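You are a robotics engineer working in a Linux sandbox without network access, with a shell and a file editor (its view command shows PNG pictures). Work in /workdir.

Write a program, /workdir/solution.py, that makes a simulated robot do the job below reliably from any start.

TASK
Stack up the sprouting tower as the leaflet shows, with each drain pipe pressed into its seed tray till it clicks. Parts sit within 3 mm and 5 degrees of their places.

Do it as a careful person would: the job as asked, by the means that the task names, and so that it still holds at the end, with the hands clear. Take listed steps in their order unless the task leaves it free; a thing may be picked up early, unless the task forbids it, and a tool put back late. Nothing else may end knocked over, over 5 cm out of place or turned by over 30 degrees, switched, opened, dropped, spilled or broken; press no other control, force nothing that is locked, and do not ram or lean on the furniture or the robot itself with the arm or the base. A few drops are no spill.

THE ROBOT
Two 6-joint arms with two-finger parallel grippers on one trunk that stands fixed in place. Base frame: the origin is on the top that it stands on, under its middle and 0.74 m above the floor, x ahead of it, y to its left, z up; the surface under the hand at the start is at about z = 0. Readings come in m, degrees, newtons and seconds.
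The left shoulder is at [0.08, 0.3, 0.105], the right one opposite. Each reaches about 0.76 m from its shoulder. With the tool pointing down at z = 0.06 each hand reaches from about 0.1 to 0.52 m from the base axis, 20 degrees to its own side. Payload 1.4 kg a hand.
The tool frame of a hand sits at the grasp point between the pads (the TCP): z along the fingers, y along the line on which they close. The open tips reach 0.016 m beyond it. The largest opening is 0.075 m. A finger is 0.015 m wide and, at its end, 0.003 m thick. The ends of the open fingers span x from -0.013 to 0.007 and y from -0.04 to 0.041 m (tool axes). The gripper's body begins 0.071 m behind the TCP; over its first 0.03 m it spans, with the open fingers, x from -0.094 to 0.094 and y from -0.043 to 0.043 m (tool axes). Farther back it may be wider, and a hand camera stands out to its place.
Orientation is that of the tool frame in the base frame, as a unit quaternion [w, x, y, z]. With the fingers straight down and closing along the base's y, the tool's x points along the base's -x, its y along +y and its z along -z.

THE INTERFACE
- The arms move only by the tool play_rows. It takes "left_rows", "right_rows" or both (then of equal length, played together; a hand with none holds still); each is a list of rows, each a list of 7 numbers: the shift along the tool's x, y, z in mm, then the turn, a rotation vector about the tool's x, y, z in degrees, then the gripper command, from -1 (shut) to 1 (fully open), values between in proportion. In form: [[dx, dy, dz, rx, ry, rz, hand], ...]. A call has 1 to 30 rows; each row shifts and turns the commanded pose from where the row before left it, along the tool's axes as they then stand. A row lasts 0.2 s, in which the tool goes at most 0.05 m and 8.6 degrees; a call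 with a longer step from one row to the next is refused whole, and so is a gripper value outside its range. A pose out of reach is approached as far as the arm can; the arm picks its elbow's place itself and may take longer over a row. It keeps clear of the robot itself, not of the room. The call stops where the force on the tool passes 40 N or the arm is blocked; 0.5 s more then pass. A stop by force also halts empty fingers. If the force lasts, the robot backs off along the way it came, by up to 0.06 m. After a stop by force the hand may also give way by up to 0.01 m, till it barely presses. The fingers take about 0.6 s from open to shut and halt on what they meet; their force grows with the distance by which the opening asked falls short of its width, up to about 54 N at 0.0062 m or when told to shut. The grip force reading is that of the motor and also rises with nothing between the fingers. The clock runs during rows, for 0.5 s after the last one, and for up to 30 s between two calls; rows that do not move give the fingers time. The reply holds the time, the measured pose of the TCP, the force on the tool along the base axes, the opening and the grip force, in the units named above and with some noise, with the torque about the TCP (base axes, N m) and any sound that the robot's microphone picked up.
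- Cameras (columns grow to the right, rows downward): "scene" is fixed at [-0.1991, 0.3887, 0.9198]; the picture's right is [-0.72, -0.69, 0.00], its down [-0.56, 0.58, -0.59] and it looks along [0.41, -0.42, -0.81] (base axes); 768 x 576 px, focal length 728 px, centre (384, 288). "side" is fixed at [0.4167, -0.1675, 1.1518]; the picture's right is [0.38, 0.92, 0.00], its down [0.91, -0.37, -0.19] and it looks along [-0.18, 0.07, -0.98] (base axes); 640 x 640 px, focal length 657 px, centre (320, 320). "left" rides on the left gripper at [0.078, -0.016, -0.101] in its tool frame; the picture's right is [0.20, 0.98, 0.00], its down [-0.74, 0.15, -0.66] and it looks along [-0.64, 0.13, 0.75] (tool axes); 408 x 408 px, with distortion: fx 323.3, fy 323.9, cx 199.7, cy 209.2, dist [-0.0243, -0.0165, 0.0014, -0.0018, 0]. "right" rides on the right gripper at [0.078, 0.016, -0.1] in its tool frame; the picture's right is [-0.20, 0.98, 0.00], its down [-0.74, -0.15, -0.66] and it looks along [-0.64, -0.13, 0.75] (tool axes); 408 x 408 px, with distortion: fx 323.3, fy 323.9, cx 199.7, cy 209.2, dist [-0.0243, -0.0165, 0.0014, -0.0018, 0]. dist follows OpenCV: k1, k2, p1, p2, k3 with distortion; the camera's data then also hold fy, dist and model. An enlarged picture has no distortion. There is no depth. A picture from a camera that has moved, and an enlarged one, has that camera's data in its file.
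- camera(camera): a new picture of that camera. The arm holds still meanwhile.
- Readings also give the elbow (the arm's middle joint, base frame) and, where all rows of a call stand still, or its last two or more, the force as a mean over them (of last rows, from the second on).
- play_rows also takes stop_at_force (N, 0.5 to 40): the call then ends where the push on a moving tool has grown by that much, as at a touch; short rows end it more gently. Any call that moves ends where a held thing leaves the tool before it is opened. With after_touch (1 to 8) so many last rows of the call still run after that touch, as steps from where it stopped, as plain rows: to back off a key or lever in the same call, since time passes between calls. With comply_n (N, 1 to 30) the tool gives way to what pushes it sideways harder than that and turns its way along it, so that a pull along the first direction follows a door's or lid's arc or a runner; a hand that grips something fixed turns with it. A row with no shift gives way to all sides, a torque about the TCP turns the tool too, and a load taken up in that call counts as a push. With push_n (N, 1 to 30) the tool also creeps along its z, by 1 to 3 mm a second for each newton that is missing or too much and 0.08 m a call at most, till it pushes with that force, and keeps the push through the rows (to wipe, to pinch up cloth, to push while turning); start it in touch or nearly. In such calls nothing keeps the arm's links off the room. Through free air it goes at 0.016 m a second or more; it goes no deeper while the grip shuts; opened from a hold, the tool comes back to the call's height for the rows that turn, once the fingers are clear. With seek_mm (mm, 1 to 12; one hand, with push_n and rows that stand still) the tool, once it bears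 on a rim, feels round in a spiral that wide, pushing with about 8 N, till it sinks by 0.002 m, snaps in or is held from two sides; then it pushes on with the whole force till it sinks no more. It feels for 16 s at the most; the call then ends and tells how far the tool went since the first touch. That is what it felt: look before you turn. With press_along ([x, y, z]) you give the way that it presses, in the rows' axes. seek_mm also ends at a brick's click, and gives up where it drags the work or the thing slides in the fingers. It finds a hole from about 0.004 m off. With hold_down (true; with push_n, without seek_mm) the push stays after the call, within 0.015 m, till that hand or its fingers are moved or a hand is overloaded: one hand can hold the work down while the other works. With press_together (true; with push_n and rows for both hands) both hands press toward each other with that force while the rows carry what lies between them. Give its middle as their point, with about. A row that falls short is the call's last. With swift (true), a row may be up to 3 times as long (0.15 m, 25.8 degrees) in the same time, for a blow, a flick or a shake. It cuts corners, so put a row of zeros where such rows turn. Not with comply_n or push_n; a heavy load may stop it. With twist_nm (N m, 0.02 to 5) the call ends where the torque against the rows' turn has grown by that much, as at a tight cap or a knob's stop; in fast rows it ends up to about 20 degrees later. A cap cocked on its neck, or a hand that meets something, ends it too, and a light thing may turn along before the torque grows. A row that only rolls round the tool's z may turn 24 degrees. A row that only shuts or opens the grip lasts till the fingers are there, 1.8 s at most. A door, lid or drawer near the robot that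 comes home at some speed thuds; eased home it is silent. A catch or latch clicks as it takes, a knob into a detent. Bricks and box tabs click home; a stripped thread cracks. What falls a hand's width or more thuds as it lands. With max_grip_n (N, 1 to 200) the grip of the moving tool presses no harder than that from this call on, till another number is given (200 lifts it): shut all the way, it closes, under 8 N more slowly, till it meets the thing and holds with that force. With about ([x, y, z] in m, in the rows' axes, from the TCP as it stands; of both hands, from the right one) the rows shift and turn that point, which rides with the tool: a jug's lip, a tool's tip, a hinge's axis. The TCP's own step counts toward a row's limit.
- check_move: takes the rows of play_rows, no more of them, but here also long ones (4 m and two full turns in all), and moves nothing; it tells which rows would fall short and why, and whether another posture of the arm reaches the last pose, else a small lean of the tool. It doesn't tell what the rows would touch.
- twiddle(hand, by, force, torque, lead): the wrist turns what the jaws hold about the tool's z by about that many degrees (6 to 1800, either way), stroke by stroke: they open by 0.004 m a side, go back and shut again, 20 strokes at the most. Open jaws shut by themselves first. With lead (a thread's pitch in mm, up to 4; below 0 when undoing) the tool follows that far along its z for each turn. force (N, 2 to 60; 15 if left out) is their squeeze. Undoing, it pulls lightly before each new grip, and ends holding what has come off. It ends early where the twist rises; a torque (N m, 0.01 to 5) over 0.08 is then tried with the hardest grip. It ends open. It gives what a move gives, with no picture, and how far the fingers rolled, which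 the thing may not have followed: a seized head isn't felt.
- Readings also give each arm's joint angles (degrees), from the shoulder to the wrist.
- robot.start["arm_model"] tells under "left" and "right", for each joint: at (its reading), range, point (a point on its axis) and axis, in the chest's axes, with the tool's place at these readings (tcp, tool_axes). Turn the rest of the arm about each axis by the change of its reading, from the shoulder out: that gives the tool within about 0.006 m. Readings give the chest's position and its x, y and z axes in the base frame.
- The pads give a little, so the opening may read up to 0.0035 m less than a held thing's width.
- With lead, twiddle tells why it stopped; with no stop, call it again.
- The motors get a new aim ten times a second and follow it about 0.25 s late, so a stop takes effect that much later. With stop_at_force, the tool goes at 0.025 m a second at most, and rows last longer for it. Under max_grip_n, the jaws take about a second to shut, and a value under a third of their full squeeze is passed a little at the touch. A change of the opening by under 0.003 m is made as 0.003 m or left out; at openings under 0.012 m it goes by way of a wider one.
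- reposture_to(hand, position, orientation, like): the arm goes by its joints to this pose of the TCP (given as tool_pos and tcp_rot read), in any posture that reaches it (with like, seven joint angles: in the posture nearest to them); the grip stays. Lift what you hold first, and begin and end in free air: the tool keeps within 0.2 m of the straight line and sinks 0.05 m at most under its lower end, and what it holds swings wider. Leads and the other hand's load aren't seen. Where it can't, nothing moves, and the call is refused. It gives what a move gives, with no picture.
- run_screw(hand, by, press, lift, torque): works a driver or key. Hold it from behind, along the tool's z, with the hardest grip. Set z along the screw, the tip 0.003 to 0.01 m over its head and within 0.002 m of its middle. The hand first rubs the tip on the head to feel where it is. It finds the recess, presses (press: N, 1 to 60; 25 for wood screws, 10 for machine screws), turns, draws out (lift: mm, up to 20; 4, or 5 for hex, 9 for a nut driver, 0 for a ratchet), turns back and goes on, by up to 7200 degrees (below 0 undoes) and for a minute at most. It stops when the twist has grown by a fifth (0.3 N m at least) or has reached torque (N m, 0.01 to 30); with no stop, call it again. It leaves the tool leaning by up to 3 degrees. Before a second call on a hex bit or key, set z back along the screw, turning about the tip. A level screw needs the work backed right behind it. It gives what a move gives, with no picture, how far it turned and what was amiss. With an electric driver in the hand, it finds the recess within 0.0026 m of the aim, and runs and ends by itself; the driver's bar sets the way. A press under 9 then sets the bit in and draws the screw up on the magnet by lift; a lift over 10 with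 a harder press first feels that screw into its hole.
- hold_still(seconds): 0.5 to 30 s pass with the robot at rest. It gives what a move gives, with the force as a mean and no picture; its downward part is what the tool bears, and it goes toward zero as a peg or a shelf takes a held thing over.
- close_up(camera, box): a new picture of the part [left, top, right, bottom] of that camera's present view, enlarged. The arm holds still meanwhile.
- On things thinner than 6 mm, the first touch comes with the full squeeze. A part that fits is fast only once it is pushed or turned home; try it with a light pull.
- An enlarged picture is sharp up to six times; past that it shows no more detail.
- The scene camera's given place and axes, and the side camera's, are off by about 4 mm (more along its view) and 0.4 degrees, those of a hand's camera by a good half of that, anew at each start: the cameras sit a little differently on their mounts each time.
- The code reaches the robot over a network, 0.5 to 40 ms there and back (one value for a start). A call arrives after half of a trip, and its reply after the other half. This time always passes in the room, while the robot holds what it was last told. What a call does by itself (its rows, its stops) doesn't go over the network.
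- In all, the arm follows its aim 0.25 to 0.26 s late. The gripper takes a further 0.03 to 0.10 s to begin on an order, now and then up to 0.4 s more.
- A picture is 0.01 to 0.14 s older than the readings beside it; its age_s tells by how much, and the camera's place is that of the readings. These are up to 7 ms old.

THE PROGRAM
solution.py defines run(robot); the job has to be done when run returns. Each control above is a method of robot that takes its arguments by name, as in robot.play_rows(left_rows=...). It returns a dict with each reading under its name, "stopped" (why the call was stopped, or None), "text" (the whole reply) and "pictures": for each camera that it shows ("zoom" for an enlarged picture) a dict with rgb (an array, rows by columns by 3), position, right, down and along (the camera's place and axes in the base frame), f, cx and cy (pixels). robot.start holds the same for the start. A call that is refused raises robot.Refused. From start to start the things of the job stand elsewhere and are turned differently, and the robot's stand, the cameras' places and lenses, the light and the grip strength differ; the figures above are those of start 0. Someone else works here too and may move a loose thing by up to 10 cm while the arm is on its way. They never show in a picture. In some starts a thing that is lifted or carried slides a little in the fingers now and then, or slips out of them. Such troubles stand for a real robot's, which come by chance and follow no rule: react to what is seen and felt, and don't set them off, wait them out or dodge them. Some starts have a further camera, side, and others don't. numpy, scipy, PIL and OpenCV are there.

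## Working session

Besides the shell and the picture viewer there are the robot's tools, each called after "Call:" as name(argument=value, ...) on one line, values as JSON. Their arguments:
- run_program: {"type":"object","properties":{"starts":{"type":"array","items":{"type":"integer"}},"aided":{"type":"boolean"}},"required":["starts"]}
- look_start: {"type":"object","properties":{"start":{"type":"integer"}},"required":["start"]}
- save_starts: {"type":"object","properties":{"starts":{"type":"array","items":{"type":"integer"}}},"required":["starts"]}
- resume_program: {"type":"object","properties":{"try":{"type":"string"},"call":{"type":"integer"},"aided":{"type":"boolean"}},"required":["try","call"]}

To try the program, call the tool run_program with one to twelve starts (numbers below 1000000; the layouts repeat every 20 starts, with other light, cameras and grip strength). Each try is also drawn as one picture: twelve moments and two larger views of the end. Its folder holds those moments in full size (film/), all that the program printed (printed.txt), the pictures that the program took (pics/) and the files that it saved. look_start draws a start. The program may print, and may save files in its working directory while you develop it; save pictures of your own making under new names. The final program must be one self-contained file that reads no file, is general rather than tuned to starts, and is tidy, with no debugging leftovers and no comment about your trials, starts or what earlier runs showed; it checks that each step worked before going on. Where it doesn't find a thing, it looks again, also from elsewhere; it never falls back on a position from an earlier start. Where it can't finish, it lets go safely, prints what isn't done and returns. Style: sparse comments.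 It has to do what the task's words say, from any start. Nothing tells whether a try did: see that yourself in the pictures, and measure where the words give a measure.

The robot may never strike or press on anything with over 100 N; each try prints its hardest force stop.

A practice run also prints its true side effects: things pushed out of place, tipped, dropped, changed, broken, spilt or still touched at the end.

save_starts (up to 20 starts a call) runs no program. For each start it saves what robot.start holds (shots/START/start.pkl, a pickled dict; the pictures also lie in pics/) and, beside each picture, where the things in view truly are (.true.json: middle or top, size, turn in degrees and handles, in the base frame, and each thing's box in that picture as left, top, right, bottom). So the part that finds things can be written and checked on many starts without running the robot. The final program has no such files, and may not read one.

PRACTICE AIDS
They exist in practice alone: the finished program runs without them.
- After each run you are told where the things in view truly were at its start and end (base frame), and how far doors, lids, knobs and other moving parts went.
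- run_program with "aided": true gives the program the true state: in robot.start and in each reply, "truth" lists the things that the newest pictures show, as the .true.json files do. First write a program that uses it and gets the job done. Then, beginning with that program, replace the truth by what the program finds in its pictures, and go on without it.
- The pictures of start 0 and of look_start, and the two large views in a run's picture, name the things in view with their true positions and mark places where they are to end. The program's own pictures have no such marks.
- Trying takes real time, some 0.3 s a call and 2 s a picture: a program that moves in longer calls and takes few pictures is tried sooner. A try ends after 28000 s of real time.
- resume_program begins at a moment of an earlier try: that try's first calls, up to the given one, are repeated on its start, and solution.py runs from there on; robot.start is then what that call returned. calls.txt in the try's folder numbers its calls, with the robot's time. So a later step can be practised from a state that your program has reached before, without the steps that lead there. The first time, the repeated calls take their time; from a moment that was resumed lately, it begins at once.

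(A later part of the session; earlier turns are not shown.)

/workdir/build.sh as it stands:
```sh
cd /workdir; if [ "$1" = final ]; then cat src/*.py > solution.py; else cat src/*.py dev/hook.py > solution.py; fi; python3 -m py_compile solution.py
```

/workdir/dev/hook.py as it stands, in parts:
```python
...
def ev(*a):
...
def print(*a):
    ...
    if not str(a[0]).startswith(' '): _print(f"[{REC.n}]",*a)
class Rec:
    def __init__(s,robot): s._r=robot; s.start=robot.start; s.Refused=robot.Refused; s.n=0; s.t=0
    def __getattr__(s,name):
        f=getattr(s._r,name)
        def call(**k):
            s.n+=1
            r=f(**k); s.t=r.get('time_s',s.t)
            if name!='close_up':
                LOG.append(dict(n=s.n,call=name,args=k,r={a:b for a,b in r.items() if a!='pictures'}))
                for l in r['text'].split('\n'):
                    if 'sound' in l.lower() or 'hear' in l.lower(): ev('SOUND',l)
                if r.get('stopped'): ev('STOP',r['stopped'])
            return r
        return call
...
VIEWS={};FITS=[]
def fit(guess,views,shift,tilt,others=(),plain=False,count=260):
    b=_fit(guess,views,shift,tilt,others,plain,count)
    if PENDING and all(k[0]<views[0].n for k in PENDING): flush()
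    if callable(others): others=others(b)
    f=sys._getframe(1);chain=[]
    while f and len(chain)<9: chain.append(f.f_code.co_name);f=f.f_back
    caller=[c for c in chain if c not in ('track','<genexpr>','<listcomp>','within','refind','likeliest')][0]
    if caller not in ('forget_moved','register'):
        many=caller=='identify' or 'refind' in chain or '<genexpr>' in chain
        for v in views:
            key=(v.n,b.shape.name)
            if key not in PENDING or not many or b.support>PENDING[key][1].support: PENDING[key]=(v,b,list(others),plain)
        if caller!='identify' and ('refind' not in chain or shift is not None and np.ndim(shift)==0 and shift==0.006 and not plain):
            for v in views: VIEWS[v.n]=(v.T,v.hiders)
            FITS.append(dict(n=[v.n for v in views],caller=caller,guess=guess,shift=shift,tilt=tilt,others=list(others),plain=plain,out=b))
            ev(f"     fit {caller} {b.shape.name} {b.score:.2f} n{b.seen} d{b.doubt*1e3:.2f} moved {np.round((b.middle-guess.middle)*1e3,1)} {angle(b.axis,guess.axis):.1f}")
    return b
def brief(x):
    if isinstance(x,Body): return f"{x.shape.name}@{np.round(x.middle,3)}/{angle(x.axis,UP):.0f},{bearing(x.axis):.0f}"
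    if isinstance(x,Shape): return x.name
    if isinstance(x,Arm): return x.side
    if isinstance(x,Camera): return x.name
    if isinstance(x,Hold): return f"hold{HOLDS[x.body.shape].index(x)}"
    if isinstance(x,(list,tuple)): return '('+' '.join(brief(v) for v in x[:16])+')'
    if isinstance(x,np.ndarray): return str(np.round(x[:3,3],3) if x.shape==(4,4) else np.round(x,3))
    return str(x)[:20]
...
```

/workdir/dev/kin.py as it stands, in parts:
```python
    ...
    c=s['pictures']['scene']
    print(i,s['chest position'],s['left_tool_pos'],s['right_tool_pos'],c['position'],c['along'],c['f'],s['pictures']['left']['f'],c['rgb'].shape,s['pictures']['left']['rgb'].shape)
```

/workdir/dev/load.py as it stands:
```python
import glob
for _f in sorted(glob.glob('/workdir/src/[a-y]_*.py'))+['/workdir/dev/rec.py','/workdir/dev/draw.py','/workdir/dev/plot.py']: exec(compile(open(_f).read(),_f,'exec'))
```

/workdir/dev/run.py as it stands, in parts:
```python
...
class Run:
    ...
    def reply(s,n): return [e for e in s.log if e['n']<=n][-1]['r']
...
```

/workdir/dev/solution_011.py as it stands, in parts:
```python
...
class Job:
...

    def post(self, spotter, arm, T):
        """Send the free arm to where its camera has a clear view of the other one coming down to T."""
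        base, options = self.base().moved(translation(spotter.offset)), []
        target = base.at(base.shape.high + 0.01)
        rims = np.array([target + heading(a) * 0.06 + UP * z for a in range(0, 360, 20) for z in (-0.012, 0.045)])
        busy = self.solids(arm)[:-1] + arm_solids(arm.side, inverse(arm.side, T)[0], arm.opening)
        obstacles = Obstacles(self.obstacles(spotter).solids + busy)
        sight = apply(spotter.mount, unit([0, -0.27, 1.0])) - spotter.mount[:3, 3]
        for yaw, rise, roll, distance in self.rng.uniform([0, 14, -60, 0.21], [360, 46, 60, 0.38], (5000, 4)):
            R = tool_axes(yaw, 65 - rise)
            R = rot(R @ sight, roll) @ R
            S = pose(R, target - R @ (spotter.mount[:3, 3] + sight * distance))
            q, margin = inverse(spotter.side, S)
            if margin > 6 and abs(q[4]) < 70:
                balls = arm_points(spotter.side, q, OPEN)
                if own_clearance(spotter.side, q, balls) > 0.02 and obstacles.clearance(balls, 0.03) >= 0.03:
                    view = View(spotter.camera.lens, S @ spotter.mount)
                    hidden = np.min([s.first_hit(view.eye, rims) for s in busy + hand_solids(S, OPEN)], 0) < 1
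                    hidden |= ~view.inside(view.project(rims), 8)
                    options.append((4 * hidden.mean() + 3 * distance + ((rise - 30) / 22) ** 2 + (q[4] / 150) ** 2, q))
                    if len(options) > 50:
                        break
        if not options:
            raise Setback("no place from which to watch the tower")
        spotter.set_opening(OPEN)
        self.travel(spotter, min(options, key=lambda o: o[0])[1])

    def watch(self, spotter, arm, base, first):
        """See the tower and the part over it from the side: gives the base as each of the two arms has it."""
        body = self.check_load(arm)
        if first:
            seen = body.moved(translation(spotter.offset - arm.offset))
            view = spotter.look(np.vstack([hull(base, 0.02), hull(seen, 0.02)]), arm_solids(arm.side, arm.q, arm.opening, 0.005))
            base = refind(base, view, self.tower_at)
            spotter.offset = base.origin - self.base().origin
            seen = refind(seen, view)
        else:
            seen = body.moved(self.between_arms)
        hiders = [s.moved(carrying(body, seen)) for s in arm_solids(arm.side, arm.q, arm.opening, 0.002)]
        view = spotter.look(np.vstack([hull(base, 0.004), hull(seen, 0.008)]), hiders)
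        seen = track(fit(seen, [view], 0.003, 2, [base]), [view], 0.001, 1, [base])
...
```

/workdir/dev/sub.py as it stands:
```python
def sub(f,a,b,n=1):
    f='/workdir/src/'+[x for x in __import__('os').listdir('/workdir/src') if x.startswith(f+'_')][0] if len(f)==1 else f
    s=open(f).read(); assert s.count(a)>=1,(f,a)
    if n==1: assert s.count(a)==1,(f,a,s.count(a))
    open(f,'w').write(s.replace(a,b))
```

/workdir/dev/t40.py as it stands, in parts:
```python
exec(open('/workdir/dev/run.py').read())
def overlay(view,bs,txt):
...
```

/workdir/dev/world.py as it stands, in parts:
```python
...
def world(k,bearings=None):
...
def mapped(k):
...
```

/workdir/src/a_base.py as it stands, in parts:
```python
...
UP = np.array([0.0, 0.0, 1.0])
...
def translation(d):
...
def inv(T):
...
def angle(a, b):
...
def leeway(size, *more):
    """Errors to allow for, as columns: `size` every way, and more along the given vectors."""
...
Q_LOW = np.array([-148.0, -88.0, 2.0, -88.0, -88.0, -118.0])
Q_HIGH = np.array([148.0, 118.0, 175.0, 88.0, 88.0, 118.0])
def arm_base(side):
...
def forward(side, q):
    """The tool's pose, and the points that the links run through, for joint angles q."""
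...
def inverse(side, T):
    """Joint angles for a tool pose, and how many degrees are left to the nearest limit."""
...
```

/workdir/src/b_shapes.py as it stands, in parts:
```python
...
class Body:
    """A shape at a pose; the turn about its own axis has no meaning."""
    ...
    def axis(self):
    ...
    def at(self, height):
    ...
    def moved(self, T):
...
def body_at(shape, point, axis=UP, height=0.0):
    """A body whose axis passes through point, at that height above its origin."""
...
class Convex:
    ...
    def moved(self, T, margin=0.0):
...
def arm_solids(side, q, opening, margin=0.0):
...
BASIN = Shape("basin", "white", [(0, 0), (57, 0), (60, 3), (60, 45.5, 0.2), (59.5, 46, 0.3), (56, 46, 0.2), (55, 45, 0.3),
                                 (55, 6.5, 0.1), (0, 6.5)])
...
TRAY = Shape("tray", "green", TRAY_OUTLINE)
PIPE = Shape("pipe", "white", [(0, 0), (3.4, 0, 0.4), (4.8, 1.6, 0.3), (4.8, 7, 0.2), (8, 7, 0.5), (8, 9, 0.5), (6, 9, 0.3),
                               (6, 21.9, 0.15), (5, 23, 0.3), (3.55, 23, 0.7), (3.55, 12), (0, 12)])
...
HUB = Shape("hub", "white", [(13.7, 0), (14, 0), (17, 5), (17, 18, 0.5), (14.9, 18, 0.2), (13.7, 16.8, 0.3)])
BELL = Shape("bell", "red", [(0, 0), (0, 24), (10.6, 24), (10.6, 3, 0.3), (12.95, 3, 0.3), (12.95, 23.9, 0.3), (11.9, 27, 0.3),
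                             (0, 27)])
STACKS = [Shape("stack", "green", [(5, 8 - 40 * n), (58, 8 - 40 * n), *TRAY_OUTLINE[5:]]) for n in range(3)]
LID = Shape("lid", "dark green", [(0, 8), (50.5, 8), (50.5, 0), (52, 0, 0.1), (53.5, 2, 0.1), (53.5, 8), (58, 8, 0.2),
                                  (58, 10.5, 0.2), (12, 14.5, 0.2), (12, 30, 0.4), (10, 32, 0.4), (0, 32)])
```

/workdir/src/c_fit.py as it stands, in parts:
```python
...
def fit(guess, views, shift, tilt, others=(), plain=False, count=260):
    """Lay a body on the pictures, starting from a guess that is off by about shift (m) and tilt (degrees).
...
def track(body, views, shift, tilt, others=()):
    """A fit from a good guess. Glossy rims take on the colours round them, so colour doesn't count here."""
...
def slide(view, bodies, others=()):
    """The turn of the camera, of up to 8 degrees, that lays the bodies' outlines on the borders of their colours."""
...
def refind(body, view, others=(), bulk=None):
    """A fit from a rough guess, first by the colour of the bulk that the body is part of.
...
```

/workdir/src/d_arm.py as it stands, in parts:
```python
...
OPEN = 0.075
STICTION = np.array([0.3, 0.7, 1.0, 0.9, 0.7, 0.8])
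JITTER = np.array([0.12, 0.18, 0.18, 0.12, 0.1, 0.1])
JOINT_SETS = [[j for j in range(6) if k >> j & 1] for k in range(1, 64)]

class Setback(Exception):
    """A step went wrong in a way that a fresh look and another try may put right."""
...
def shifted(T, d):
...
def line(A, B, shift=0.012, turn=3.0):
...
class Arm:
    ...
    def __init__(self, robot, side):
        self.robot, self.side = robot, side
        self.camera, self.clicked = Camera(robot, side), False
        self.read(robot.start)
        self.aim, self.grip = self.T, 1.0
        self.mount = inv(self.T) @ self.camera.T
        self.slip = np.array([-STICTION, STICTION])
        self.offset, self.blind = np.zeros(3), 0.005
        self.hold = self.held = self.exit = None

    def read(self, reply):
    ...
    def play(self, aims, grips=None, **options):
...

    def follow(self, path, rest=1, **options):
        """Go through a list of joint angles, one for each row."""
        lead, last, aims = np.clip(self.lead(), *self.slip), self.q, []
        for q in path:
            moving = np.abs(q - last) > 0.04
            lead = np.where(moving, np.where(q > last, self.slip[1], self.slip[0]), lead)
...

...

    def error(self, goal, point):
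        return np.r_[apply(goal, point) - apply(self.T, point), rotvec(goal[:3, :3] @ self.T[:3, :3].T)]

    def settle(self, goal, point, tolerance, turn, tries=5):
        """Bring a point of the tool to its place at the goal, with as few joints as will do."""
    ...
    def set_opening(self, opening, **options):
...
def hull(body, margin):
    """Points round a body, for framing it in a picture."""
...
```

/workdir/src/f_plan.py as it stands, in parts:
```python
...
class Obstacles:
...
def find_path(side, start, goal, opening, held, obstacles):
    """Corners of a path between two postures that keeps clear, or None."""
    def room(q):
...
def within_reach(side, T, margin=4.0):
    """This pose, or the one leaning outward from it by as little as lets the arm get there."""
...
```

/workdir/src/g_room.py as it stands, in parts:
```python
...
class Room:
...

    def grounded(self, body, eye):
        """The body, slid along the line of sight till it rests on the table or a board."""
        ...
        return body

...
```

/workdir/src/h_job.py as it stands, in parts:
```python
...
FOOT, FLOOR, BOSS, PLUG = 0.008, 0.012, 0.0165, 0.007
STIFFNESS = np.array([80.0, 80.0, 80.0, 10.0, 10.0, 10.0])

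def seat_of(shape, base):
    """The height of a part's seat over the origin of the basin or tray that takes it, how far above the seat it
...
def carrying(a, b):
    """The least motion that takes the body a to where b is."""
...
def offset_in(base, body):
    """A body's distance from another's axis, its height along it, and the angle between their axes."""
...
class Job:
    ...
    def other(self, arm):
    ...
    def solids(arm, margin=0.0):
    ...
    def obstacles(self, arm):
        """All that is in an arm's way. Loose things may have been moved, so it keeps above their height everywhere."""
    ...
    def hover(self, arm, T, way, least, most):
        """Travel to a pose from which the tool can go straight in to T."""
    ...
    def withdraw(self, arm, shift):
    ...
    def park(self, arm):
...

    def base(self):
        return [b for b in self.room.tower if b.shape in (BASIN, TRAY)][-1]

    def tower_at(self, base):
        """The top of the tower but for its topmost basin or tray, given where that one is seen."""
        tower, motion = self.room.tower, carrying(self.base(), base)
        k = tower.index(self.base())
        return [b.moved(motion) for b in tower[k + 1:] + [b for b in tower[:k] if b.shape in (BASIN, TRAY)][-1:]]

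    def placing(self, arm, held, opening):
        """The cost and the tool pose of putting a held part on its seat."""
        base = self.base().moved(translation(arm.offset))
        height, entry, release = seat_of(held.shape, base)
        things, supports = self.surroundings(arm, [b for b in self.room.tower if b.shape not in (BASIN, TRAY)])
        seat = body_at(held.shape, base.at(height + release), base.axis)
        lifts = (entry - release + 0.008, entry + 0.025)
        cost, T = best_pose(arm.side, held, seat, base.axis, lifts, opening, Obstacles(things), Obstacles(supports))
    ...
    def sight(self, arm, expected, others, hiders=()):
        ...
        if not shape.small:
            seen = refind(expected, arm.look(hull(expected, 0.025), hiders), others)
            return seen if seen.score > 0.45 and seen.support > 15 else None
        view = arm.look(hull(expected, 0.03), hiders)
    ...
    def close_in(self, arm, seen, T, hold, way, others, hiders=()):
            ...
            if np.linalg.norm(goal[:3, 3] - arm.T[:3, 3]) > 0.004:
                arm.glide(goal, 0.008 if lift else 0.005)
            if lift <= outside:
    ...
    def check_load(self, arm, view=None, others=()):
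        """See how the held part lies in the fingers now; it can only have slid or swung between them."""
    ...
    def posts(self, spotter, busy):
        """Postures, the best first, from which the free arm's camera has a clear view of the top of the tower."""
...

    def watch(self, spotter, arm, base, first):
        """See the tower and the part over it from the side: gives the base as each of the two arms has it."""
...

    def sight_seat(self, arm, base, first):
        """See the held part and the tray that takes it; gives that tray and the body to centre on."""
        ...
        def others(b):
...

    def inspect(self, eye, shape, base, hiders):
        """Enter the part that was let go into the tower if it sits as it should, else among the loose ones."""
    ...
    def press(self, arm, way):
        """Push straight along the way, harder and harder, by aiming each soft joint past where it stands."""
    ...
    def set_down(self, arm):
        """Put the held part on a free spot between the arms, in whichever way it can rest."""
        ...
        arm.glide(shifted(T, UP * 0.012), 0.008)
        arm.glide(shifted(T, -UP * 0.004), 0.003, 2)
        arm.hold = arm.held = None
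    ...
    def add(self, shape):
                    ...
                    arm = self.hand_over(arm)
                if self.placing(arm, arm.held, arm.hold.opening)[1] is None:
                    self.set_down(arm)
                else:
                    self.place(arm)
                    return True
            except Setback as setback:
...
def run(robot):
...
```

```bash
cd /workdir && grep -h 'look \|press\|inspect \|> place' runs/011_start21/events.txt | grep -v 'fit ' | sed 's/^\[\([0-9]*\) [0-9]*s\] */\1 /' | tr '\n' ';' | sed 's/look //g; s/> place/\n/g' | cut -c1-420; cat > dev/t42.py <<'E'
exec(open('/workdir/dev/run.py').read())
R=Run(sys.argv[1]);last=None
for f in R.fits:
    if f['caller']=='sight_seat' and f['out'].shape is TRAY and np.ndim(f['shift'])==0 and f['shift']==0.0012:
        r=R.reply(f['n'][0]);b=f['out'];p=np.array(r['right_tool_pos'])
        print(f['n'][0],f['others'][0].shape.name,'z %.1f'%(p[2]*1e3),np.round(b.origin*1e3,1),np.round(np.degrees(b.axis[:2]),1))
E
python3 dev/t42.py 011_start21 | head -50
```

```text
63 
 left;66 
 left;69 
 left;76 9.9 50.3 3.5;79 5.0 9.2 2.0;87 1.0 5.4 1.1;90 0.6 1.3 0.2;93 inspect tray 0.77 0.8 0.9 0.5;122 
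 right;125 1.7 68.8 1.9;128 1.6 20.6 0.2;133 0.4 12.1 0.3;136 3.6 7.0 0.9;139 3.6 7.0 1.1;142 3.5 7.0 1.1;145 
 right;148 1.0 60.4 2.0;151 1.2 18.9 0.4;157 0.5 11.7 0.4;160 0.8 1.2 0.6;161 press 4 [-0.2 -0.2 -0.2] False;162 press 8 [-0.7 -0.1 -0.7] False;163 press 12 [-0.9 -0.3 -1.1] False;164 press 16 [-0.7 -0.2 -2.3] True;169 inspect pipe 0.69 0.2 0.4 0.0;188 
 right;190 6.9 57.9 2.1;192 1.7 49.7 1.6;196 2.0 39.6 1.7;198 0.9 40.1 1.0;200 1.6 0.1 0.6;203 inspect mesh 0.86 1.6 -0.9 0.3;227 
 right;230 6.2 62.0 1.8;233 1.2 33.7 0.5;241 0.6 25.3 0.7;244 1.5 4.7 1.0;248 inspect bell 0.75 0.7 -0.5 0.5;272 
 left;279 5.3 25.8 4.5;282 3.2 15.0 1.4;290 0.4 8.6 0.6;293 2.7 1.3 0.4;296 inspect tray 0.75 2.4 0.5 1.2;351 
 right;355 7.7 66.1 1.8;358 0.6 16.3 0.5;362 0.3 9.9 0.4;365 0.1 1.2 0.4;366 press 4 [-0.4 -0.5 -1. ] False;367 press 8 [-0.9 -0.3 -1.5] False;368 press 12 [-1.3 -0.5 -2.9] True;373 inspect pipe 0.76 0.2 0.4 0.1;393 
 right;395 6.3 57.7 1.8;397 1.9 45.6 0.2;403 1.6 40.1 1.1;405 1.2 40.3 1.2;407 0.8 40.1 0.7;409 1.3 -0.4 0.1;412 inspect mesh 0.86 1.5 -0.6 0.2;435 
 right;438 8.3 62.0 2.1;441 3.5 31.1 0.8;446 0.4 25.0 0.3;449 1.3 4.5 0.5;453 inspect bell 0.75 1.2 -0.7 0.6;484 
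 right;491 9.2 78.0 5.8;496 
 right;507 
 right;516 4.4 1.0 4.9;519 6.0 13.2 2.4;526 0.8 13.1 0.5;529 0.6 -0.7 0.2;532 inspect tray 0.59 1.1 -0.7 0.7;600 
 right;604 4.5 65.4 4.6;607 4.6 19.5 0.7;613 0.8 10.2 0.5;616 0.1 1.3 0.6;617 press 4 [-0.5 -0.  -1.2] False;618 press 8 [-0.8  0.1 -1.7] False;619 press 12 [-1.2 -0.2 -2.9] True;624 inspect pipe 0.69 0.1 0.5 0.0;642 
 right;645 16.1 61.7 1.8;647 2.5 46.9 0.6;652 1.4 39.5 0.5;654 0.7 39.2 0.3;656 0.7 0.2 0.2;659 inspect mesh 0.82 0.9 -0.6 0.2;759 
 right;763 11.1 59.5 2.3;766 1.3 31.4 0.4;769 0.6 24.0 0.8;772 0.7 5.5 0.7;776 inspect bell 0.76 0.8 -0.5 0.2;795 
 right;802 7.6 30.8 2.4;805 0.5 15.5 0.7;810 0.9 10.9 0.1;816 
 right;825 2.9 30.4 2.2;828 1.0 18.7 0.3;831 0.6 11.1 0.3;834 0.6 0.4 0.4;837 inspect lid 0.79 0.6 0.1 0.3;
124 pipe z 146.9 [ 286.7 -118.8   39.1] [-0.5 -1.4]
127 pipe z 98.9 [ 286.2 -119.4   39.3] [-0.6 -1.7]
132 pipe z 89.9 [ 285.4 -119.5   38.8] [-0.5 -1.6]
135 pipe z 84.2 [ 285.8 -119.6   38.2] [-0.5 -1.5]
138 pipe z 84.2 [ 285.9 -119.5   38.2] [-0.5 -1.6]
141 pipe z 84.2 [ 285.8 -119.6   38.2] [-0.4 -1.5]
147 pipe z 138.1 [ 286.1 -118.1   38.5] [-0.6 -1.2]
150 pipe z 97.1 [ 286.1 -119.3   39.2] [-0.5 -1.7]
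156 pipe z 89.8 [ 286.1 -119.8   39. ] [-0.7 -1.5]
159 pipe z 78.6 [ 285.1 -120.1   38.4] [-0.5 -1.7]
190 mesh z 133.4 [ 285.2 -118.    39.6] [-0.7 -1.7]
192 mesh z 123.6 [ 283.5 -117.3   37.9] [ 1.  -2.2]
196 mesh z 114.0 [ 285.7 -119.7   38.2] [-0.5 -1.4]
198 mesh z 115.4 [ 285.4 -118.8   39.2] [-0.7 -1.4]
200 mesh z 74.7 [ 284.6 -119.7   38.1] [-0.8 -1.3]
229 bell z 145.3 [ 285.7 -118.9   39.8] [-0.1 -1.8]
232 bell z 116.9 [ 285.9 -119.1   40.1] [-0.2 -2. ]
240 bell z 107.6 [ 285.7 -119.5   39.3] [-0.2 -1.9]
243 bell z 86.8 [ 285.5 -120.2   39.1] [-0.3 -2. ]
354 pipe z 184.6 [ 286.1 -121.8   78.4] [-0.4 -1.4]
357 pipe z 135.6 [ 285.8 -122.3   79.2] [-0.5 -1.6]
361 pipe z 129.3 [ 285.8 -122.4   79.3] [-0.6 -1.7]
364 pipe z 120.5 [ 285.3 -122.7   79.1] [-0.4 -1.7]
395 mesh z 171.6 [ 285.2 -121.    79.5] [-0.5 -1.7]
397 mesh z 159.3 [ 285.2 -120.5   79.2] [-0.7 -1.6]
403 mesh z 153.4 [ 285.2 -122.2   78.7] [-0.4 -1.3]
405 mesh z 153.2 [ 285.9 -123.1   78.3] [-0.6 -1. ]
407 mesh z 153.2 [ 286.2 -123.2   78.5] [-0.6 -1.3]
409 mesh z 112.8 [ 284.5 -122.2   78.2] [-0.6 -1.2]
437 bell z 185.0 [ 287.4 -122.6   79.6] [-0.4 -1.6]
440 bell z 154.2 [ 287.4 -122.1   80. ] [-0.2 -2. ]
445 bell z 147.3 [ 287.4 -122.4   79.1] [-0.5 -1.8]
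448 bell z 126.8 [ 286.  -122.    79.2] [-0.4 -1.6]
603 pipe z 225.4 [ 284.5 -115.   119.2] [-0.2 -1.6]
606 pipe z 179.4 [ 284.2 -116.5  118.5] [-0.3 -1.4]
612 pipe z 170.7 [ 284.2 -116.2  119.1] [-0.5 -1.6]
615 pipe z 161.9 [ 284.8 -116.8  119.2] [-0.4 -1.7]
645 mesh z 216.5 [ 286.  -114.7  120.3] [-0.5 -1.8]
647 mesh z 201.9 [ 284.  -113.8  120. ] [-0.1 -2.1]
652 mesh z 194.0 [ 284.6 -114.8  119.5] [-0.3 -1.8]
654 mesh z 193.7 [ 284.9 -116.1  119.5] [-0.4 -1.7]
656 mesh z 155.4 [ 283.8 -116.1  120. ] [-0.4 -1.8]
762 bell z 221.9 [ 285.7 -115.6  120.2] [-0.2 -2. ]
765 bell z 193.9 [ 285.1 -115.8  120.1] [-0.2 -2. ]
768 bell z 186.4 [ 285.  -115.8  120. ] [-0.3 -2. ]
771 bell z 167.9 [ 284.6 -116.2  120.1] [-0.2 -2.1]
```

```bash
cd /workdir && cat > /tmp/e1.py <<'E'
exec(open('/workdir/dev/sub.py').read())
import re
s=open('/workdir/src/d_arm.py').read()
a=s.index('    def follow(');b=s.index('    def error(')
s=s[:a]+'''    def follow(self, path, rest=1):
        """Go through a list of joint angles, one for each row; each joint is on the point of slipping before it moves."""
        path, lead, aims = np.array([self.q, *path]), np.clip(self.lead(), *self.slip), []
        for k, q in enumerate(path):
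            ahead = path[k:] - path[max(k - 1, 0)]
            coming = ahead[(np.abs(ahead) > 0.08).argmax(0), range(6)]
            lead = np.where(coming > 0.08, self.slip[1], np.where(coming < -0.08, self.slip[0], lead))
            lag = LAG * (path[min(k + 1, len(path) - 1)] - q)
            aims.append(forward(self.side, np.clip(q + lead + lag, Q_LOW, Q_HIGH))[0])
        self.play(aims + aims[-1:] * rest)

    def sweep(self, corners):
        path = []
        for a, b in zip(corners, corners[1:]):
            n = int(np.abs((b - a) * [1, 1, 0.9, 0.8, 0.7, 0.6]).max() / 3.5) + 2
            path += [a + (b - a) * (1 - math.cos(math.pi * (k + 1) / n)) / 2 for k in range(n)]
        self.follow(path, 2)

    def glide(self, goal, shift=0.012, free=True):
        before, path = self.q, [inverse(self.side, T)[0] for T in line(self.T, goal, shift, shift * 250)]
        self.follow(path, 2)
        if free and np.abs(path[-1] - self.q).max() < 0.9:
            self.learn(before, (path[-1] - before) * (np.abs(path[-1] - before) > 0.4))

    def jog(self, change, rest):
        """Turn the joints whose change isn't zero, and leave the others slack."""
        before = self.q
        lead = np.where(change > 0, self.slip[1], np.where(change < 0, self.slip[0], self.slip.mean(0)))
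        self.play([forward(self.side, np.clip(before + change + lead, Q_LOW, Q_HIGH))[0]] * (1 + rest))
        self.learn(before, change)

    def learn(self, before, change):
        for j in np.flatnonzero(change):
            way = int(change[j] > 0)
            gain = 0.5 if abs(self.q[j] - before[j]) > 0.12 else 0.8
            edge = self.slip[way, j] + gain * np.clip(before[j] + change[j] - self.q[j], -0.5, 0.5)
            self.slip[way, j] = np.clip(edge, (2 * way - 1) * STICTION[j] - 0.9, (2 * way - 1) * STICTION[j] + 0.9)

'''+s[b:]
s=s.replace("JOINT_SETS =","LAG = np.array([0.0, 0.0, 0.0, 0.44, 0.44, 0.44])\nJOINT_SETS =")
s=s.replace("self.offset, self.blind = np.zeros(3), 0.005","self.offset, self.tower_offset, self.blind = np.zeros(3), None, 0.005")
open('/workdir/src/d_arm.py','w').write(s)

s=open('/workdir/src/h_job.py').read()
a=s.index('    def watch(');b=s.index('    def inspect(')
s=s[:a]+'''    def post(self, spotter, arm, T):
        spotter.set_opening(OPEN)
        for q in self.posts(spotter, self.solids(arm)[:-1] + arm_solids(arm.side, inverse(arm.side, T)[0], arm.opening))[:4]:
            corners = find_path(spotter.side, spotter.q, q, OPEN, None, self.obstacles(spotter))
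            if corners is not None:
                return spotter.sweep(corners)
        raise Setback("no place from which to watch the tower")

    def watch(self, spotter, arm, base, first):
        """See the tower and the part over it from the side: gives the base as each of the two arms has it."""
        body = self.check_load(arm)
        if first:
            seen = body.moved(carrying(self.base().moved(translation(arm.offset)), base))
            view = spotter.look(np.vstack([hull(base, 0.04), hull(seen, 0.04)]))
            turn = slide(view, self.room.outline(base) + [seen])
            outline = self.room.outline(base.moved(turn))
            seen = refind(seen.moved(turn), view, outline[:1])
            base = refind(base.moved(turn), view, lambda b: [seen] + self.tower_at(b), outline[0].shape)
        else:
            seen = body.moved(self.between_arms)
        hiders = [s.moved(carrying(body, seen)) for s in arm_solids(arm.side, arm.q, arm.opening, 0.002)]
        view = spotter.look(np.vstack([hull(base, 0.004), hull(seen, 0.008)]), hiders)
        seen = track(fit(seen, [view], 0.003, 2, [base]), [view], 0.001, 1, [base])
        shift, tilt = (0.001, 0.5) if first else (leeway(0.0002, view.T[:3, :2] * 0.001), 0.15)
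        base = track(base, [view], shift, tilt, lambda b: [seen] + self.tower_at(b))
        if base.score < (0.45 if first else 0.25) or seen.score < 0.45:
            raise Setback("the tower is not where it was")
        self.between_arms = carrying(body, seen)
        return base, base.moved(inv(self.between_arms))

    def sight_seat(self, arm, base, first):
        """See the held part and the tray that takes it; gives that tray and the body to centre on."""
        shape, body = arm.held.shape, arm.held.moved(arm.T)
        views = [arm.look()]
        if first:
            outline = self.room.outline(base)
            base = base.moved(slide(views[0], outline, [body]))
            base = refind(base, views[0], lambda b: [body] + self.tower_at(b), outline[0].shape)
        if shape.small:
            views.append(arm.look(np.vstack([hull(body, 0.006), hull(body_at(HUB, base.at(FLOOR), base.axis), 0.004)])))
        body = self.check_load(arm, views[-1], [base] + self.tower_at(base))
        for used, shift, tilt in ((views[:1], 0.002, 1.5), (views, 0.0012, 1)):
            base = track(base, used, shift, tilt, lambda b: [body] + self.tower_at(b))
        if base.score < 0.45 or base.support < 10:
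            raise Setback("the tower is not where it was")
        if shape is BELL:
            hub = body_at(HUB, base.at(FLOOR), base.axis)
            hub = track(hub, views[1:], leeway(0.0004, base.T[:3, :2] * 0.0012), 0.3, [base, body] + self.tower_at(base)[:1])
            if hub.score > 0.45:
                return base, body_at(TRAY, hub.at(HUB.high), base.axis, FLOOR + HUB.high)
        return base, base

    def place(self, arm, T):
        shape, hold, spotter = arm.held.shape, arm.hold, self.other(arm)
        stacked = shape in (TRAY, LID)
        base = target = self.base().moved(translation(arm.offset))
        watched = self.base().moved(translation(spotter.offset if spotter.tower_offset is None else spotter.tower_offset))
        height, entry, release = seat_of(shape, base)
        clear, hang = base.shape.high - height - release, max(release, 0.0015)
        size = {PIPE: 0.0006, BELL: 0.0006}.get(shape, 0.0007)
        self.park(spotter)
        self.hover(arm, T, base.axis, clear + 0.025, clear + 0.05)
        if stacked:
            self.post(spotter, arm, T)

        def look(first=False):
            nonlocal base, watched, target
            if stacked:
                watched, base = self.watch(spotter, arm, watched, first)
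                target = base
            else:
                base, target = self.sight_seat(arm, base, first)
            aside, above, lean = offset_in(target, arm.held.moved(arm.T))
            print(f"   look {aside * 1e3:.1f} {(above - height) * 1e3:.1f} {lean:.1f}")
            return aside, above - height, lean

        def over_seat(gap):
            return carrying(arm.held.moved(T), body_at(shape, target.at(height + gap), target.axis)) @ T

        def lower(gap, free):
            """Go down to that height over the seat and centre the part there; False if it is held up."""
            arm.glide(over_seat(gap), 0.005 if free else 0.0015, free)
            for n in range(5):
                aside, above, lean = look()
                if above > gap + 0.003 and not free:
                    return False
                if n == 4 or aside < 1.4 * size and lean < 2 and abs(above - gap) < 0.0022:
                    return aside < 0.003
                arm.settle(over_seat(gap), arm.held.origin, leeway(size, target.axis * 0.0012), 1.2)

        look(True)
        if np.linalg.norm(base.origin - self.base().origin - arm.offset) > (0.04 if arm.tower_offset is None else 0.022):
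            raise Setback("the tower is not where it was")
        arm.offset = arm.tower_offset = base.origin - self.base().origin
        arm.exit = base.axis * (clear + 0.035 + 0.015 * stacked)
        arm.glide(within_reach(arm.side, over_seat(entry + 0.013), 1.0), 0.008)
        look()
        arm.clicked, stages = False, np.linspace(entry + 0.004, hang, 2 + int((entry - hang) / 0.012))
        if not any(all(lower(gap, gap > entry) for gap in stages) for _ in range(3)):
            raise Setback(f"the {shape.name} did not go down to its seat")
        if shape is PIPE and not self.press(arm, -base.axis) and look()[1] > 0.0007:
            raise Setback("the pipe did not click home")
        arm.hold = arm.held = None
        arm.set_opening(hold.opening)
        self.withdraw(arm, arm.exit)
        if stacked:
            self.inspect(spotter, shape, watched, self.solids(arm, 0.008))
        else:
            self.inspect(arm, shape, base, [])

'''+s[b:]
s=s.replace('''                if self.placing(arm, arm.held, arm.hold.opening)[1] is None:
                    self.set_down(arm)
                else:
                    self.place(arm)
''','''                arm.offset = arm.offset if arm.tower_offset is None else arm.tower_offset
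                T = self.placing(arm, arm.held, arm.hold.opening)[1]
                if T is None:
                    self.set_down(arm)
                else:
                    self.place(arm, T)
''')
s=s.replace("arm.glide(shifted(T, -UP * 0.004), 0.003, 2)","arm.glide(shifted(T, -UP * 0.004), 0.003, False)")
s=s.replace("arm.glide(goal, 0.008 if lift else 0.005)","arm.glide(goal, 0.008 if lift else 0.004, lift > 0)")
s=s.replace('''        height, entry, release = seat_of(held.shape, base)
        things''','''        height, entry, release = seat_of(held.shape, base)
        if held.shape in (TRAY, LID) and np.linalg.norm((base.origin - arm_base(self.other(arm).side))[:2]) < WATCHING_ROOM:
            return np.inf, None
        things''')
s=s.replace("STIFFNESS =","WATCHING_ROOM = 0.31\nSTIFFNESS =")
s=s.replace('''            seen = refind(expected, arm.look(hull(expected, 0.025), hiders), others)
''','''            view = arm.look(hull(expected, 0.025), hiders)
            seen = refind(expected, view, others)
''')
open('/workdir/src/h_job.py','w').write(s)

sub('g','''    def grounded(self''','''    def base(self):
        return [b for b in self.tower if b.shape in (BASIN, TRAY)][-1]

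    def outline(self, base):
        """The tower's trays as one solid, and its basin, given where the topmost of them is seen."""
        trays, basin = sum(b.shape is TRAY for b in self.tower), self.tower[0].moved(carrying(self.base(), base))
        return [Body(STACKS[trays - 1], base.T), basin] if trays else [basin]

    def grounded(self''')
sub('h','''    def base(self):
        return [b for b in self.room.tower if b.shape in (BASIN, TRAY)][-1]
''','''    def base(self):
        return self.room.base()
''')
E
python3 /tmp/e1.py; python3 - <<'E'
import pickle,glob
L=pickle.load(open('/workdir/runs/012_start2/log.pkl','rb'))
print([k for k in L[3]['r']]); print(L[3]['r'].get('truth'))
s=pickle.load(open('/workdir/shots/2/start.pkl','rb'));print(s.keys())
import json;print(json.load(open(glob.glob('/workdir/shots/2/pics/*scene.true.json')[0])))
E
```

```text
['stopped', 'text', 'time_s', 'left_tool_pos', 'left_tcp_rot', 'left_ft_force', 'left_mean force', 'left_torque', 'left_grip_width', 'left_gripper_force', 'left_joint angles', 'left_elbow', 'right_tool_pos', 'right_tcp_rot', 'right_ft_force', 'right_mean force', 'right_torque', 'right_grip_width', 'right_gripper_force', 'right_joint angles', 'right_elbow', "left joints allow a turn about the tool's z of", 'chest position', 'chest axes', 'truth']
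[{'name': 'sprouter basin', 'centre': [0.267, -0.064, 0.023], 'size': [0.12, 0.12, 0.046], 'yaw': -176.0, 'tilt': 0, 'foot_top_z': [0.0, 0.046]}, {'name': 'seed tray', 'centre': [0.263, 0.244, 0.032], 'size': [0.116, 0.116, 0.048], 'yaw': 30.0, 'tilt': 0, 'foot_top_z': [0.008, 0.056]}, {'name': 'seed mesh', 'centre': [0.376, -0.213, 0.017], 'size': [0.107, 0.107, 0.018], 'yaw': -13.0, 'tilt': 0, 'foot_top_z': [0.008, 0.026]}, {'name': 'siphon bell', 'centre': [0.21, 0.137, 0.022], 'size': [0.026, 0.026, 0.027], 'yaw': -90.0, 'tilt': 0, 'foot_top_z': [0.008, 0.035]}, {'name': 'seed tray', 'centre': [0.447, 0.256, 0.031], 'size': [0.116, 0.116, 0.048], 'yaw': 71.0, 'tilt': 8, 'foot_top_z': [-0.004, 0.065]}, {'name': 'seed mesh', 'centre': [0.376, -0.434, 0.017], 'size': [0.107, 0.107, 0.018], 'yaw': -139.0, 'tilt': 0, 'foot_top_z': [0.008, 0.026]}, {'name': 'siphon bell', 'centre': [0.21, 0.093, 0.022], 'size': [0.026, 0.026, 0.027], 'yaw': -90.0, 'tilt': 0, 'foot_top_z': [0.008, 0.035]}, {'name': 'seed tray', 'centre': [0.387, 0.093, 0.032], 'size': [0.116, 0.116, 0.048], 'yaw': -90.0, 'tilt': 0, 'foot_top_z': [0.008, 0.056]}, {'name': 'seed mesh', 'centre': [0.181, -0.39, 0.017], 'size': [0.107, 0.107, 0.018], 'yaw': 104.0, 'tilt': 0, 'foot_top_z': [0.008, 0.026]}, {'name': 'siphon bell', 'centre': [0.21, 0.049, 0.022], 'size': [0.026, 0.026, 0.027], 'yaw': -90.0, 'tilt': 0, 'foot_top_z': [0.008, 0.035]}, {'name': 'sprouter lid', 'centre': [0.234, -0.246, 0.024], 'size': [0.116, 0.116, 0.032], 'yaw': -91.0, 'tilt': 0, 'foot_top_z': [0.008, 0.04]}, {'name': 'drain pipe', 'centre': [0.27, 0.137, 0.022], 'size': [0.016, 0.016, 0.023], 'yaw': -90.0, 'tilt': 0, 'foot_top_z': [0.01, 0.033]}, {'name': 'drain pipe', 'centre': [0.276, 0.072, 0.015], 'size': [0.016, 0.016, 0.023],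 'yaw': 136.0, 'tilt': 98, 'foot_top_z': [0.002, 0.028]}, {'name': 'drain pipe', 'centre': [0.256, 0.015, 0.007], 'size': [0.016, 0.016, 0.023], 'yaw': -94.0, 'tilt': 98, 'foot_top_z': [-0.006, 0.02]}, {'name': 'sprouting tower mesh board', 'centre': [0.306, -0.319, 0.004], 'size': [0.27, 0.27, 0.008], 'yaw': -91.0, 'tilt': 0, 'foot_top_z': [0.0, 0.008]}, {'name': 'label feeder', 'centre': [0.276, 0.59, 0.038], 'size': [0.12, 0.118, 0.075], 'yaw': -90.0, 'tilt': 0, 'foot_top_z': [0.0, 0.075]}]
dict_keys(['stopped', 'text', 'time_s', 'left_tool_pos', 'left_tcp_rot', 'left_ft_force', 'left_torque', 'left_grip_width', 'left_gripper_force', 'left_joint angles', 'left_elbow', 'right_tool_pos', 'right_tcp_rot', 'right_ft_force', 'right_torque', 'right_grip_width', 'right_gripper_force', 'right_joint angles', 'right_elbow', 'chest position', 'chest axes', 'pictures', 'arm_model'])
{'time_s': 0.0, 'things': [{'name': 'sprouter basin', 'centre': [0.267, -0.064, 0.023], 'size': [0.12, 0.12, 0.046], 'yaw': -176.0, 'tilt': 0, 'foot_top_z': [0.0, 0.046], 'box': [372, 245, 459, 329]}, {'name': 'seed tray', 'centre': [0.263, 0.244, 0.032], 'size': [0.116, 0.116, 0.048], 'yaw': 30.0, 'tilt': 0, 'foot_top_z': [0.008, 0.056], 'box': [213, 402, 291, 494]}, {'name': 'seed mesh', 'centre': [0.376, -0.213, 0.017], 'size': [0.107, 0.107, 0.018], 'yaw': -13.0, 'tilt': 0, 'foot_top_z': [0.008, 0.026], 'box': [378, 182, 446, 229]}, {'name': 'siphon bell', 'centre': [0.21, 0.137, 0.022], 'size': [0.026, 0.026, 0.027], 'yaw': -90.0, 'tilt': 0, 'foot_top_z': [0.008, 0.035], 'box': [348, 393, 370, 421]}, {'name': 'seed tray', 'centre': [0.447, 0.256, 0.031], 'size': [0.116, 0.116, 0.048], 'yaw': 71.0, 'tilt': 8, 'foot_top_z': [-0.004, 0.065], 'box': [98, 327, 198, 418]}, {'name': 'seed mesh', 'centre':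 [0.376, -0.434, 0.017], 'size': [0.107, 0.107, 0.018], 'yaw': -139.0, 'tilt': 0, 'foot_top_z': [0.008, 0.026], 'box': [454, 117, 517, 156]}, {'name': 'siphon bell', 'centre': [0.21, 0.093, 0.022], 'size': [0.026, 0.026, 0.027], 'yaw': -90.0, 'tilt': 0, 'foot_top_z': [0.008, 0.035], 'box': [370, 369, 391, 397]}, {'name': 'seed tray', 'centre': [0.387, 0.093, 0.032], 'size': [0.116, 0.116, 0.048], 'yaw': -90.0, 'tilt': 0, 'foot_top_z': [0.008, 0.056], 'box': [232, 271, 319, 335]}, {'name': 'seed mesh', 'centre': [0.181, -0.39, 0.017], 'size': [0.107, 0.107, 0.018], 'yaw': 104.0, 'tilt': 0, 'foot_top_z': [0.008, 0.026], 'box': [542, 171, 594, 217]}, {'name': 'siphon bell', 'centre': [0.21, 0.049, 0.022], 'size': [0.026, 0.026, 0.027], 'yaw': -90.0, 'tilt': 0, 'foot_top_z': [0.008, 0.035], 'box': [391, 346, 411, 373]}, {'name': 'sprouter lid', 'centre': [0.234, -0.246, 0.024], 'size': [0.116, 0.116, 0.032], 'yaw': -91.0, 'tilt': 0, 'foot_top_z': [0.008, 0.04], 'box': [463, 200, 540, 255]}, {'name': 'drain pipe', 'centre': [0.27, 0.137, 0.022], 'size': [0.016, 0.016, 0.023], 'yaw': -90.0, 'tilt': 0, 'foot_top_z': [0.01, 0.033], 'box': [319, 373, 328, 389]}, {'name': 'drain pipe', 'centre': [0.276, 0.072, 0.015], 'size': [0.016, 0.016, 0.023], 'yaw': 136.0, 'tilt': 98, 'foot_top_z': [0.002, 0.028], 'box': [341, 343, 359, 356]}, {'name': 'drain pipe', 'centre': [0.256, 0.015, 0.007], 'size': [0.016, 0.016, 0.023], 'yaw': -94.0, 'tilt': 98, 'foot_top_z': [-0.006, 0.02], 'box': [380, 325, 396, 342]}, {'name': 'sprouting tower mesh board', 'centre': [0.306, -0.319, 0.004], 'size': [0.27, 0.27, 0.008], 'yaw': -91.0, 'tilt': 0, 'foot_top_z': [0.0, 0.008], 'box': [369, 120, 593, 275]}, {'name': 'sprouting tower tray board', 'centre': [0.315, 0.165, 0.009], 'size': [0.27, 0.27, 0.017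], 'yaw': -90.0, 'tilt': 0, 'foot_top_z': [0.0, 0.017], 'box': [143, 304, 427, 529]}]}
```

```bash
cd /workdir && cat > /tmp/e2.py <<'E'
exec(open('/workdir/dev/sub.py').read())
H='/workdir/dev/hook.py'
sub(H,'''            if name!='close_up':
''','''            if r.get('truth'): watch_truth(r['truth'])
            if name!='close_up':
''')
sub(H,'''class Rec:''','''KNOWN=[]
def watch_truth(truth):
    out=[]
    for t in truth:
        c=np.array(t.get('centre',[9,9,9]));same=[k for k in KNOWN if k[0]==t['name']]
        k=min(same,key=lambda k:np.linalg.norm(k[1]-c),default=None)
        if k is not None and np.linalg.norm(k[1]-c)<1e-5 and k[2]==t.get('tilt'): continue
        if k is not None and np.linalg.norm(k[1]-c)<0.004: KNOWN[:]=[x for x in KNOWN if x is not k]
        KNOWN.append((t['name'],c,t.get('tilt')))
        b=[k[1] for k in KNOWN if 'basin' in k[0]]
        if b and np.linalg.norm((c-b[-1])[:2])<0.012 and 'basin' not in t['name']: out.append(f"{t['name'].split()[-1]}({(c-b[-1])[0]*1e3:.0f},{(c-b[-1])[1]*1e3:.0f},{c[2]*1e3:.0f}/{t['tilt']})")
        elif REC.n>3 and c[2]<0.045: out.append(f"{t['name'].split()[-1]}@{c}/{t.get('tilt')}")
    if out: ev('    TRUE',*out)
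class Rec:''')
sub(H,'''        if caller!='identify' and ('refind' not in chain or shift is not None and np.ndim(shift)==0 and shift==0.006 and not plain):''','''        if caller!='identify' and 'refind' not in chain:''')
sub(H,'''def brief(x):''','''_refind=refind
def refind(body,view,others=(),bulk=None):
    b=_refind(body,view,others,bulk);VIEWS[view.n]=(view.T,view.hiders)
    FITS.append(dict(n=[view.n],caller='refind',guess=body,others=list(others(b) if callable(others) else others),bulk=bulk and bulk.name,out=b))
    ev(f"     fit refind {b.shape.name} {b.score:.2f} n{b.seen} moved {np.round((b.middle-body.middle)*1e3,1)} {angle(b.axis,body.axis):.1f}")
    return b
def brief(x):''')
E
python3 /tmp/e2.py; sh build.sh; python3 -c "
exec(open('/workdir/dev/world.py').read())
j=mapped(1);print(len(j.room.loose))"; cat dev/load.py dev/t12.py | head -40
```

```text
12
import glob
for _f in sorted(glob.glob('/workdir/src/[a-y]_*.py'))+['/workdir/dev/rec.py','/workdir/dev/draw.py','/workdir/dev/plot.py']: exec(compile(open(_f).read(),_f,'exec'))
exec(open('dev/load.py').read())
import json,glob,sys
NAMES={'seed tray':TRAY,'seed mesh':MESH,'siphon bell':BELL,'sprouter lid':LID,'drain pipe':PIPE,'sprouter basin':BASIN}
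def truth(k):
    th={}
    for f in glob.glob(f'shots/{k%20}/pics/*.true.json'):
        for t in json.load(open(f))['things']: th[(t['name'],tuple(t['centre']))]=t
    return list(th.values())
if __name__=='__main__':
  ims=[]
  for k in S7:
    L=[e for e in logof(f'007_start{k}') if e['call']=='close_up' and e['tag'][0] in ('scene','side')]
    hid=arm_solids('left',L[0]['tag'][1],0.075,0.008)+arm_solids('right',L[0]['tag'][2],0.075,0.008)
    V=[View(e['r']['pictures']['zoom'],camera_pose(e['r']['pictures']['zoom']),hid) for e in L]
    for v in (V[0],V[-1]):
        t=time.time();free=open_mask(v,hid)
        T,q=find_plate(v,LEAFLET_FACE,'white',free,np.array([0.35,-0.35]),np.array([0.65,0.1]))
        B,qb=find_plate(v,BOARD_FACE,'dark',free,np.array([0.2,-0.08]),np.array([0.48,0.28]))
        C,qc=find_plate(v,BOARD_FACE,'dark',free,np.array([0.2,-0.56]),np.array([0.48,-0.2]))
        print(k,*[f'{X[:2,3]} {bearing(X[:3,0]):.0f} q{qq:.2f} |' for X,qq in ((T,q),(B,qb),(C,qc))],[(t['centre'][:2],t['yaw']) for t in truth(k) if 'board' in t['name']],round(time.time()-t,1))
```

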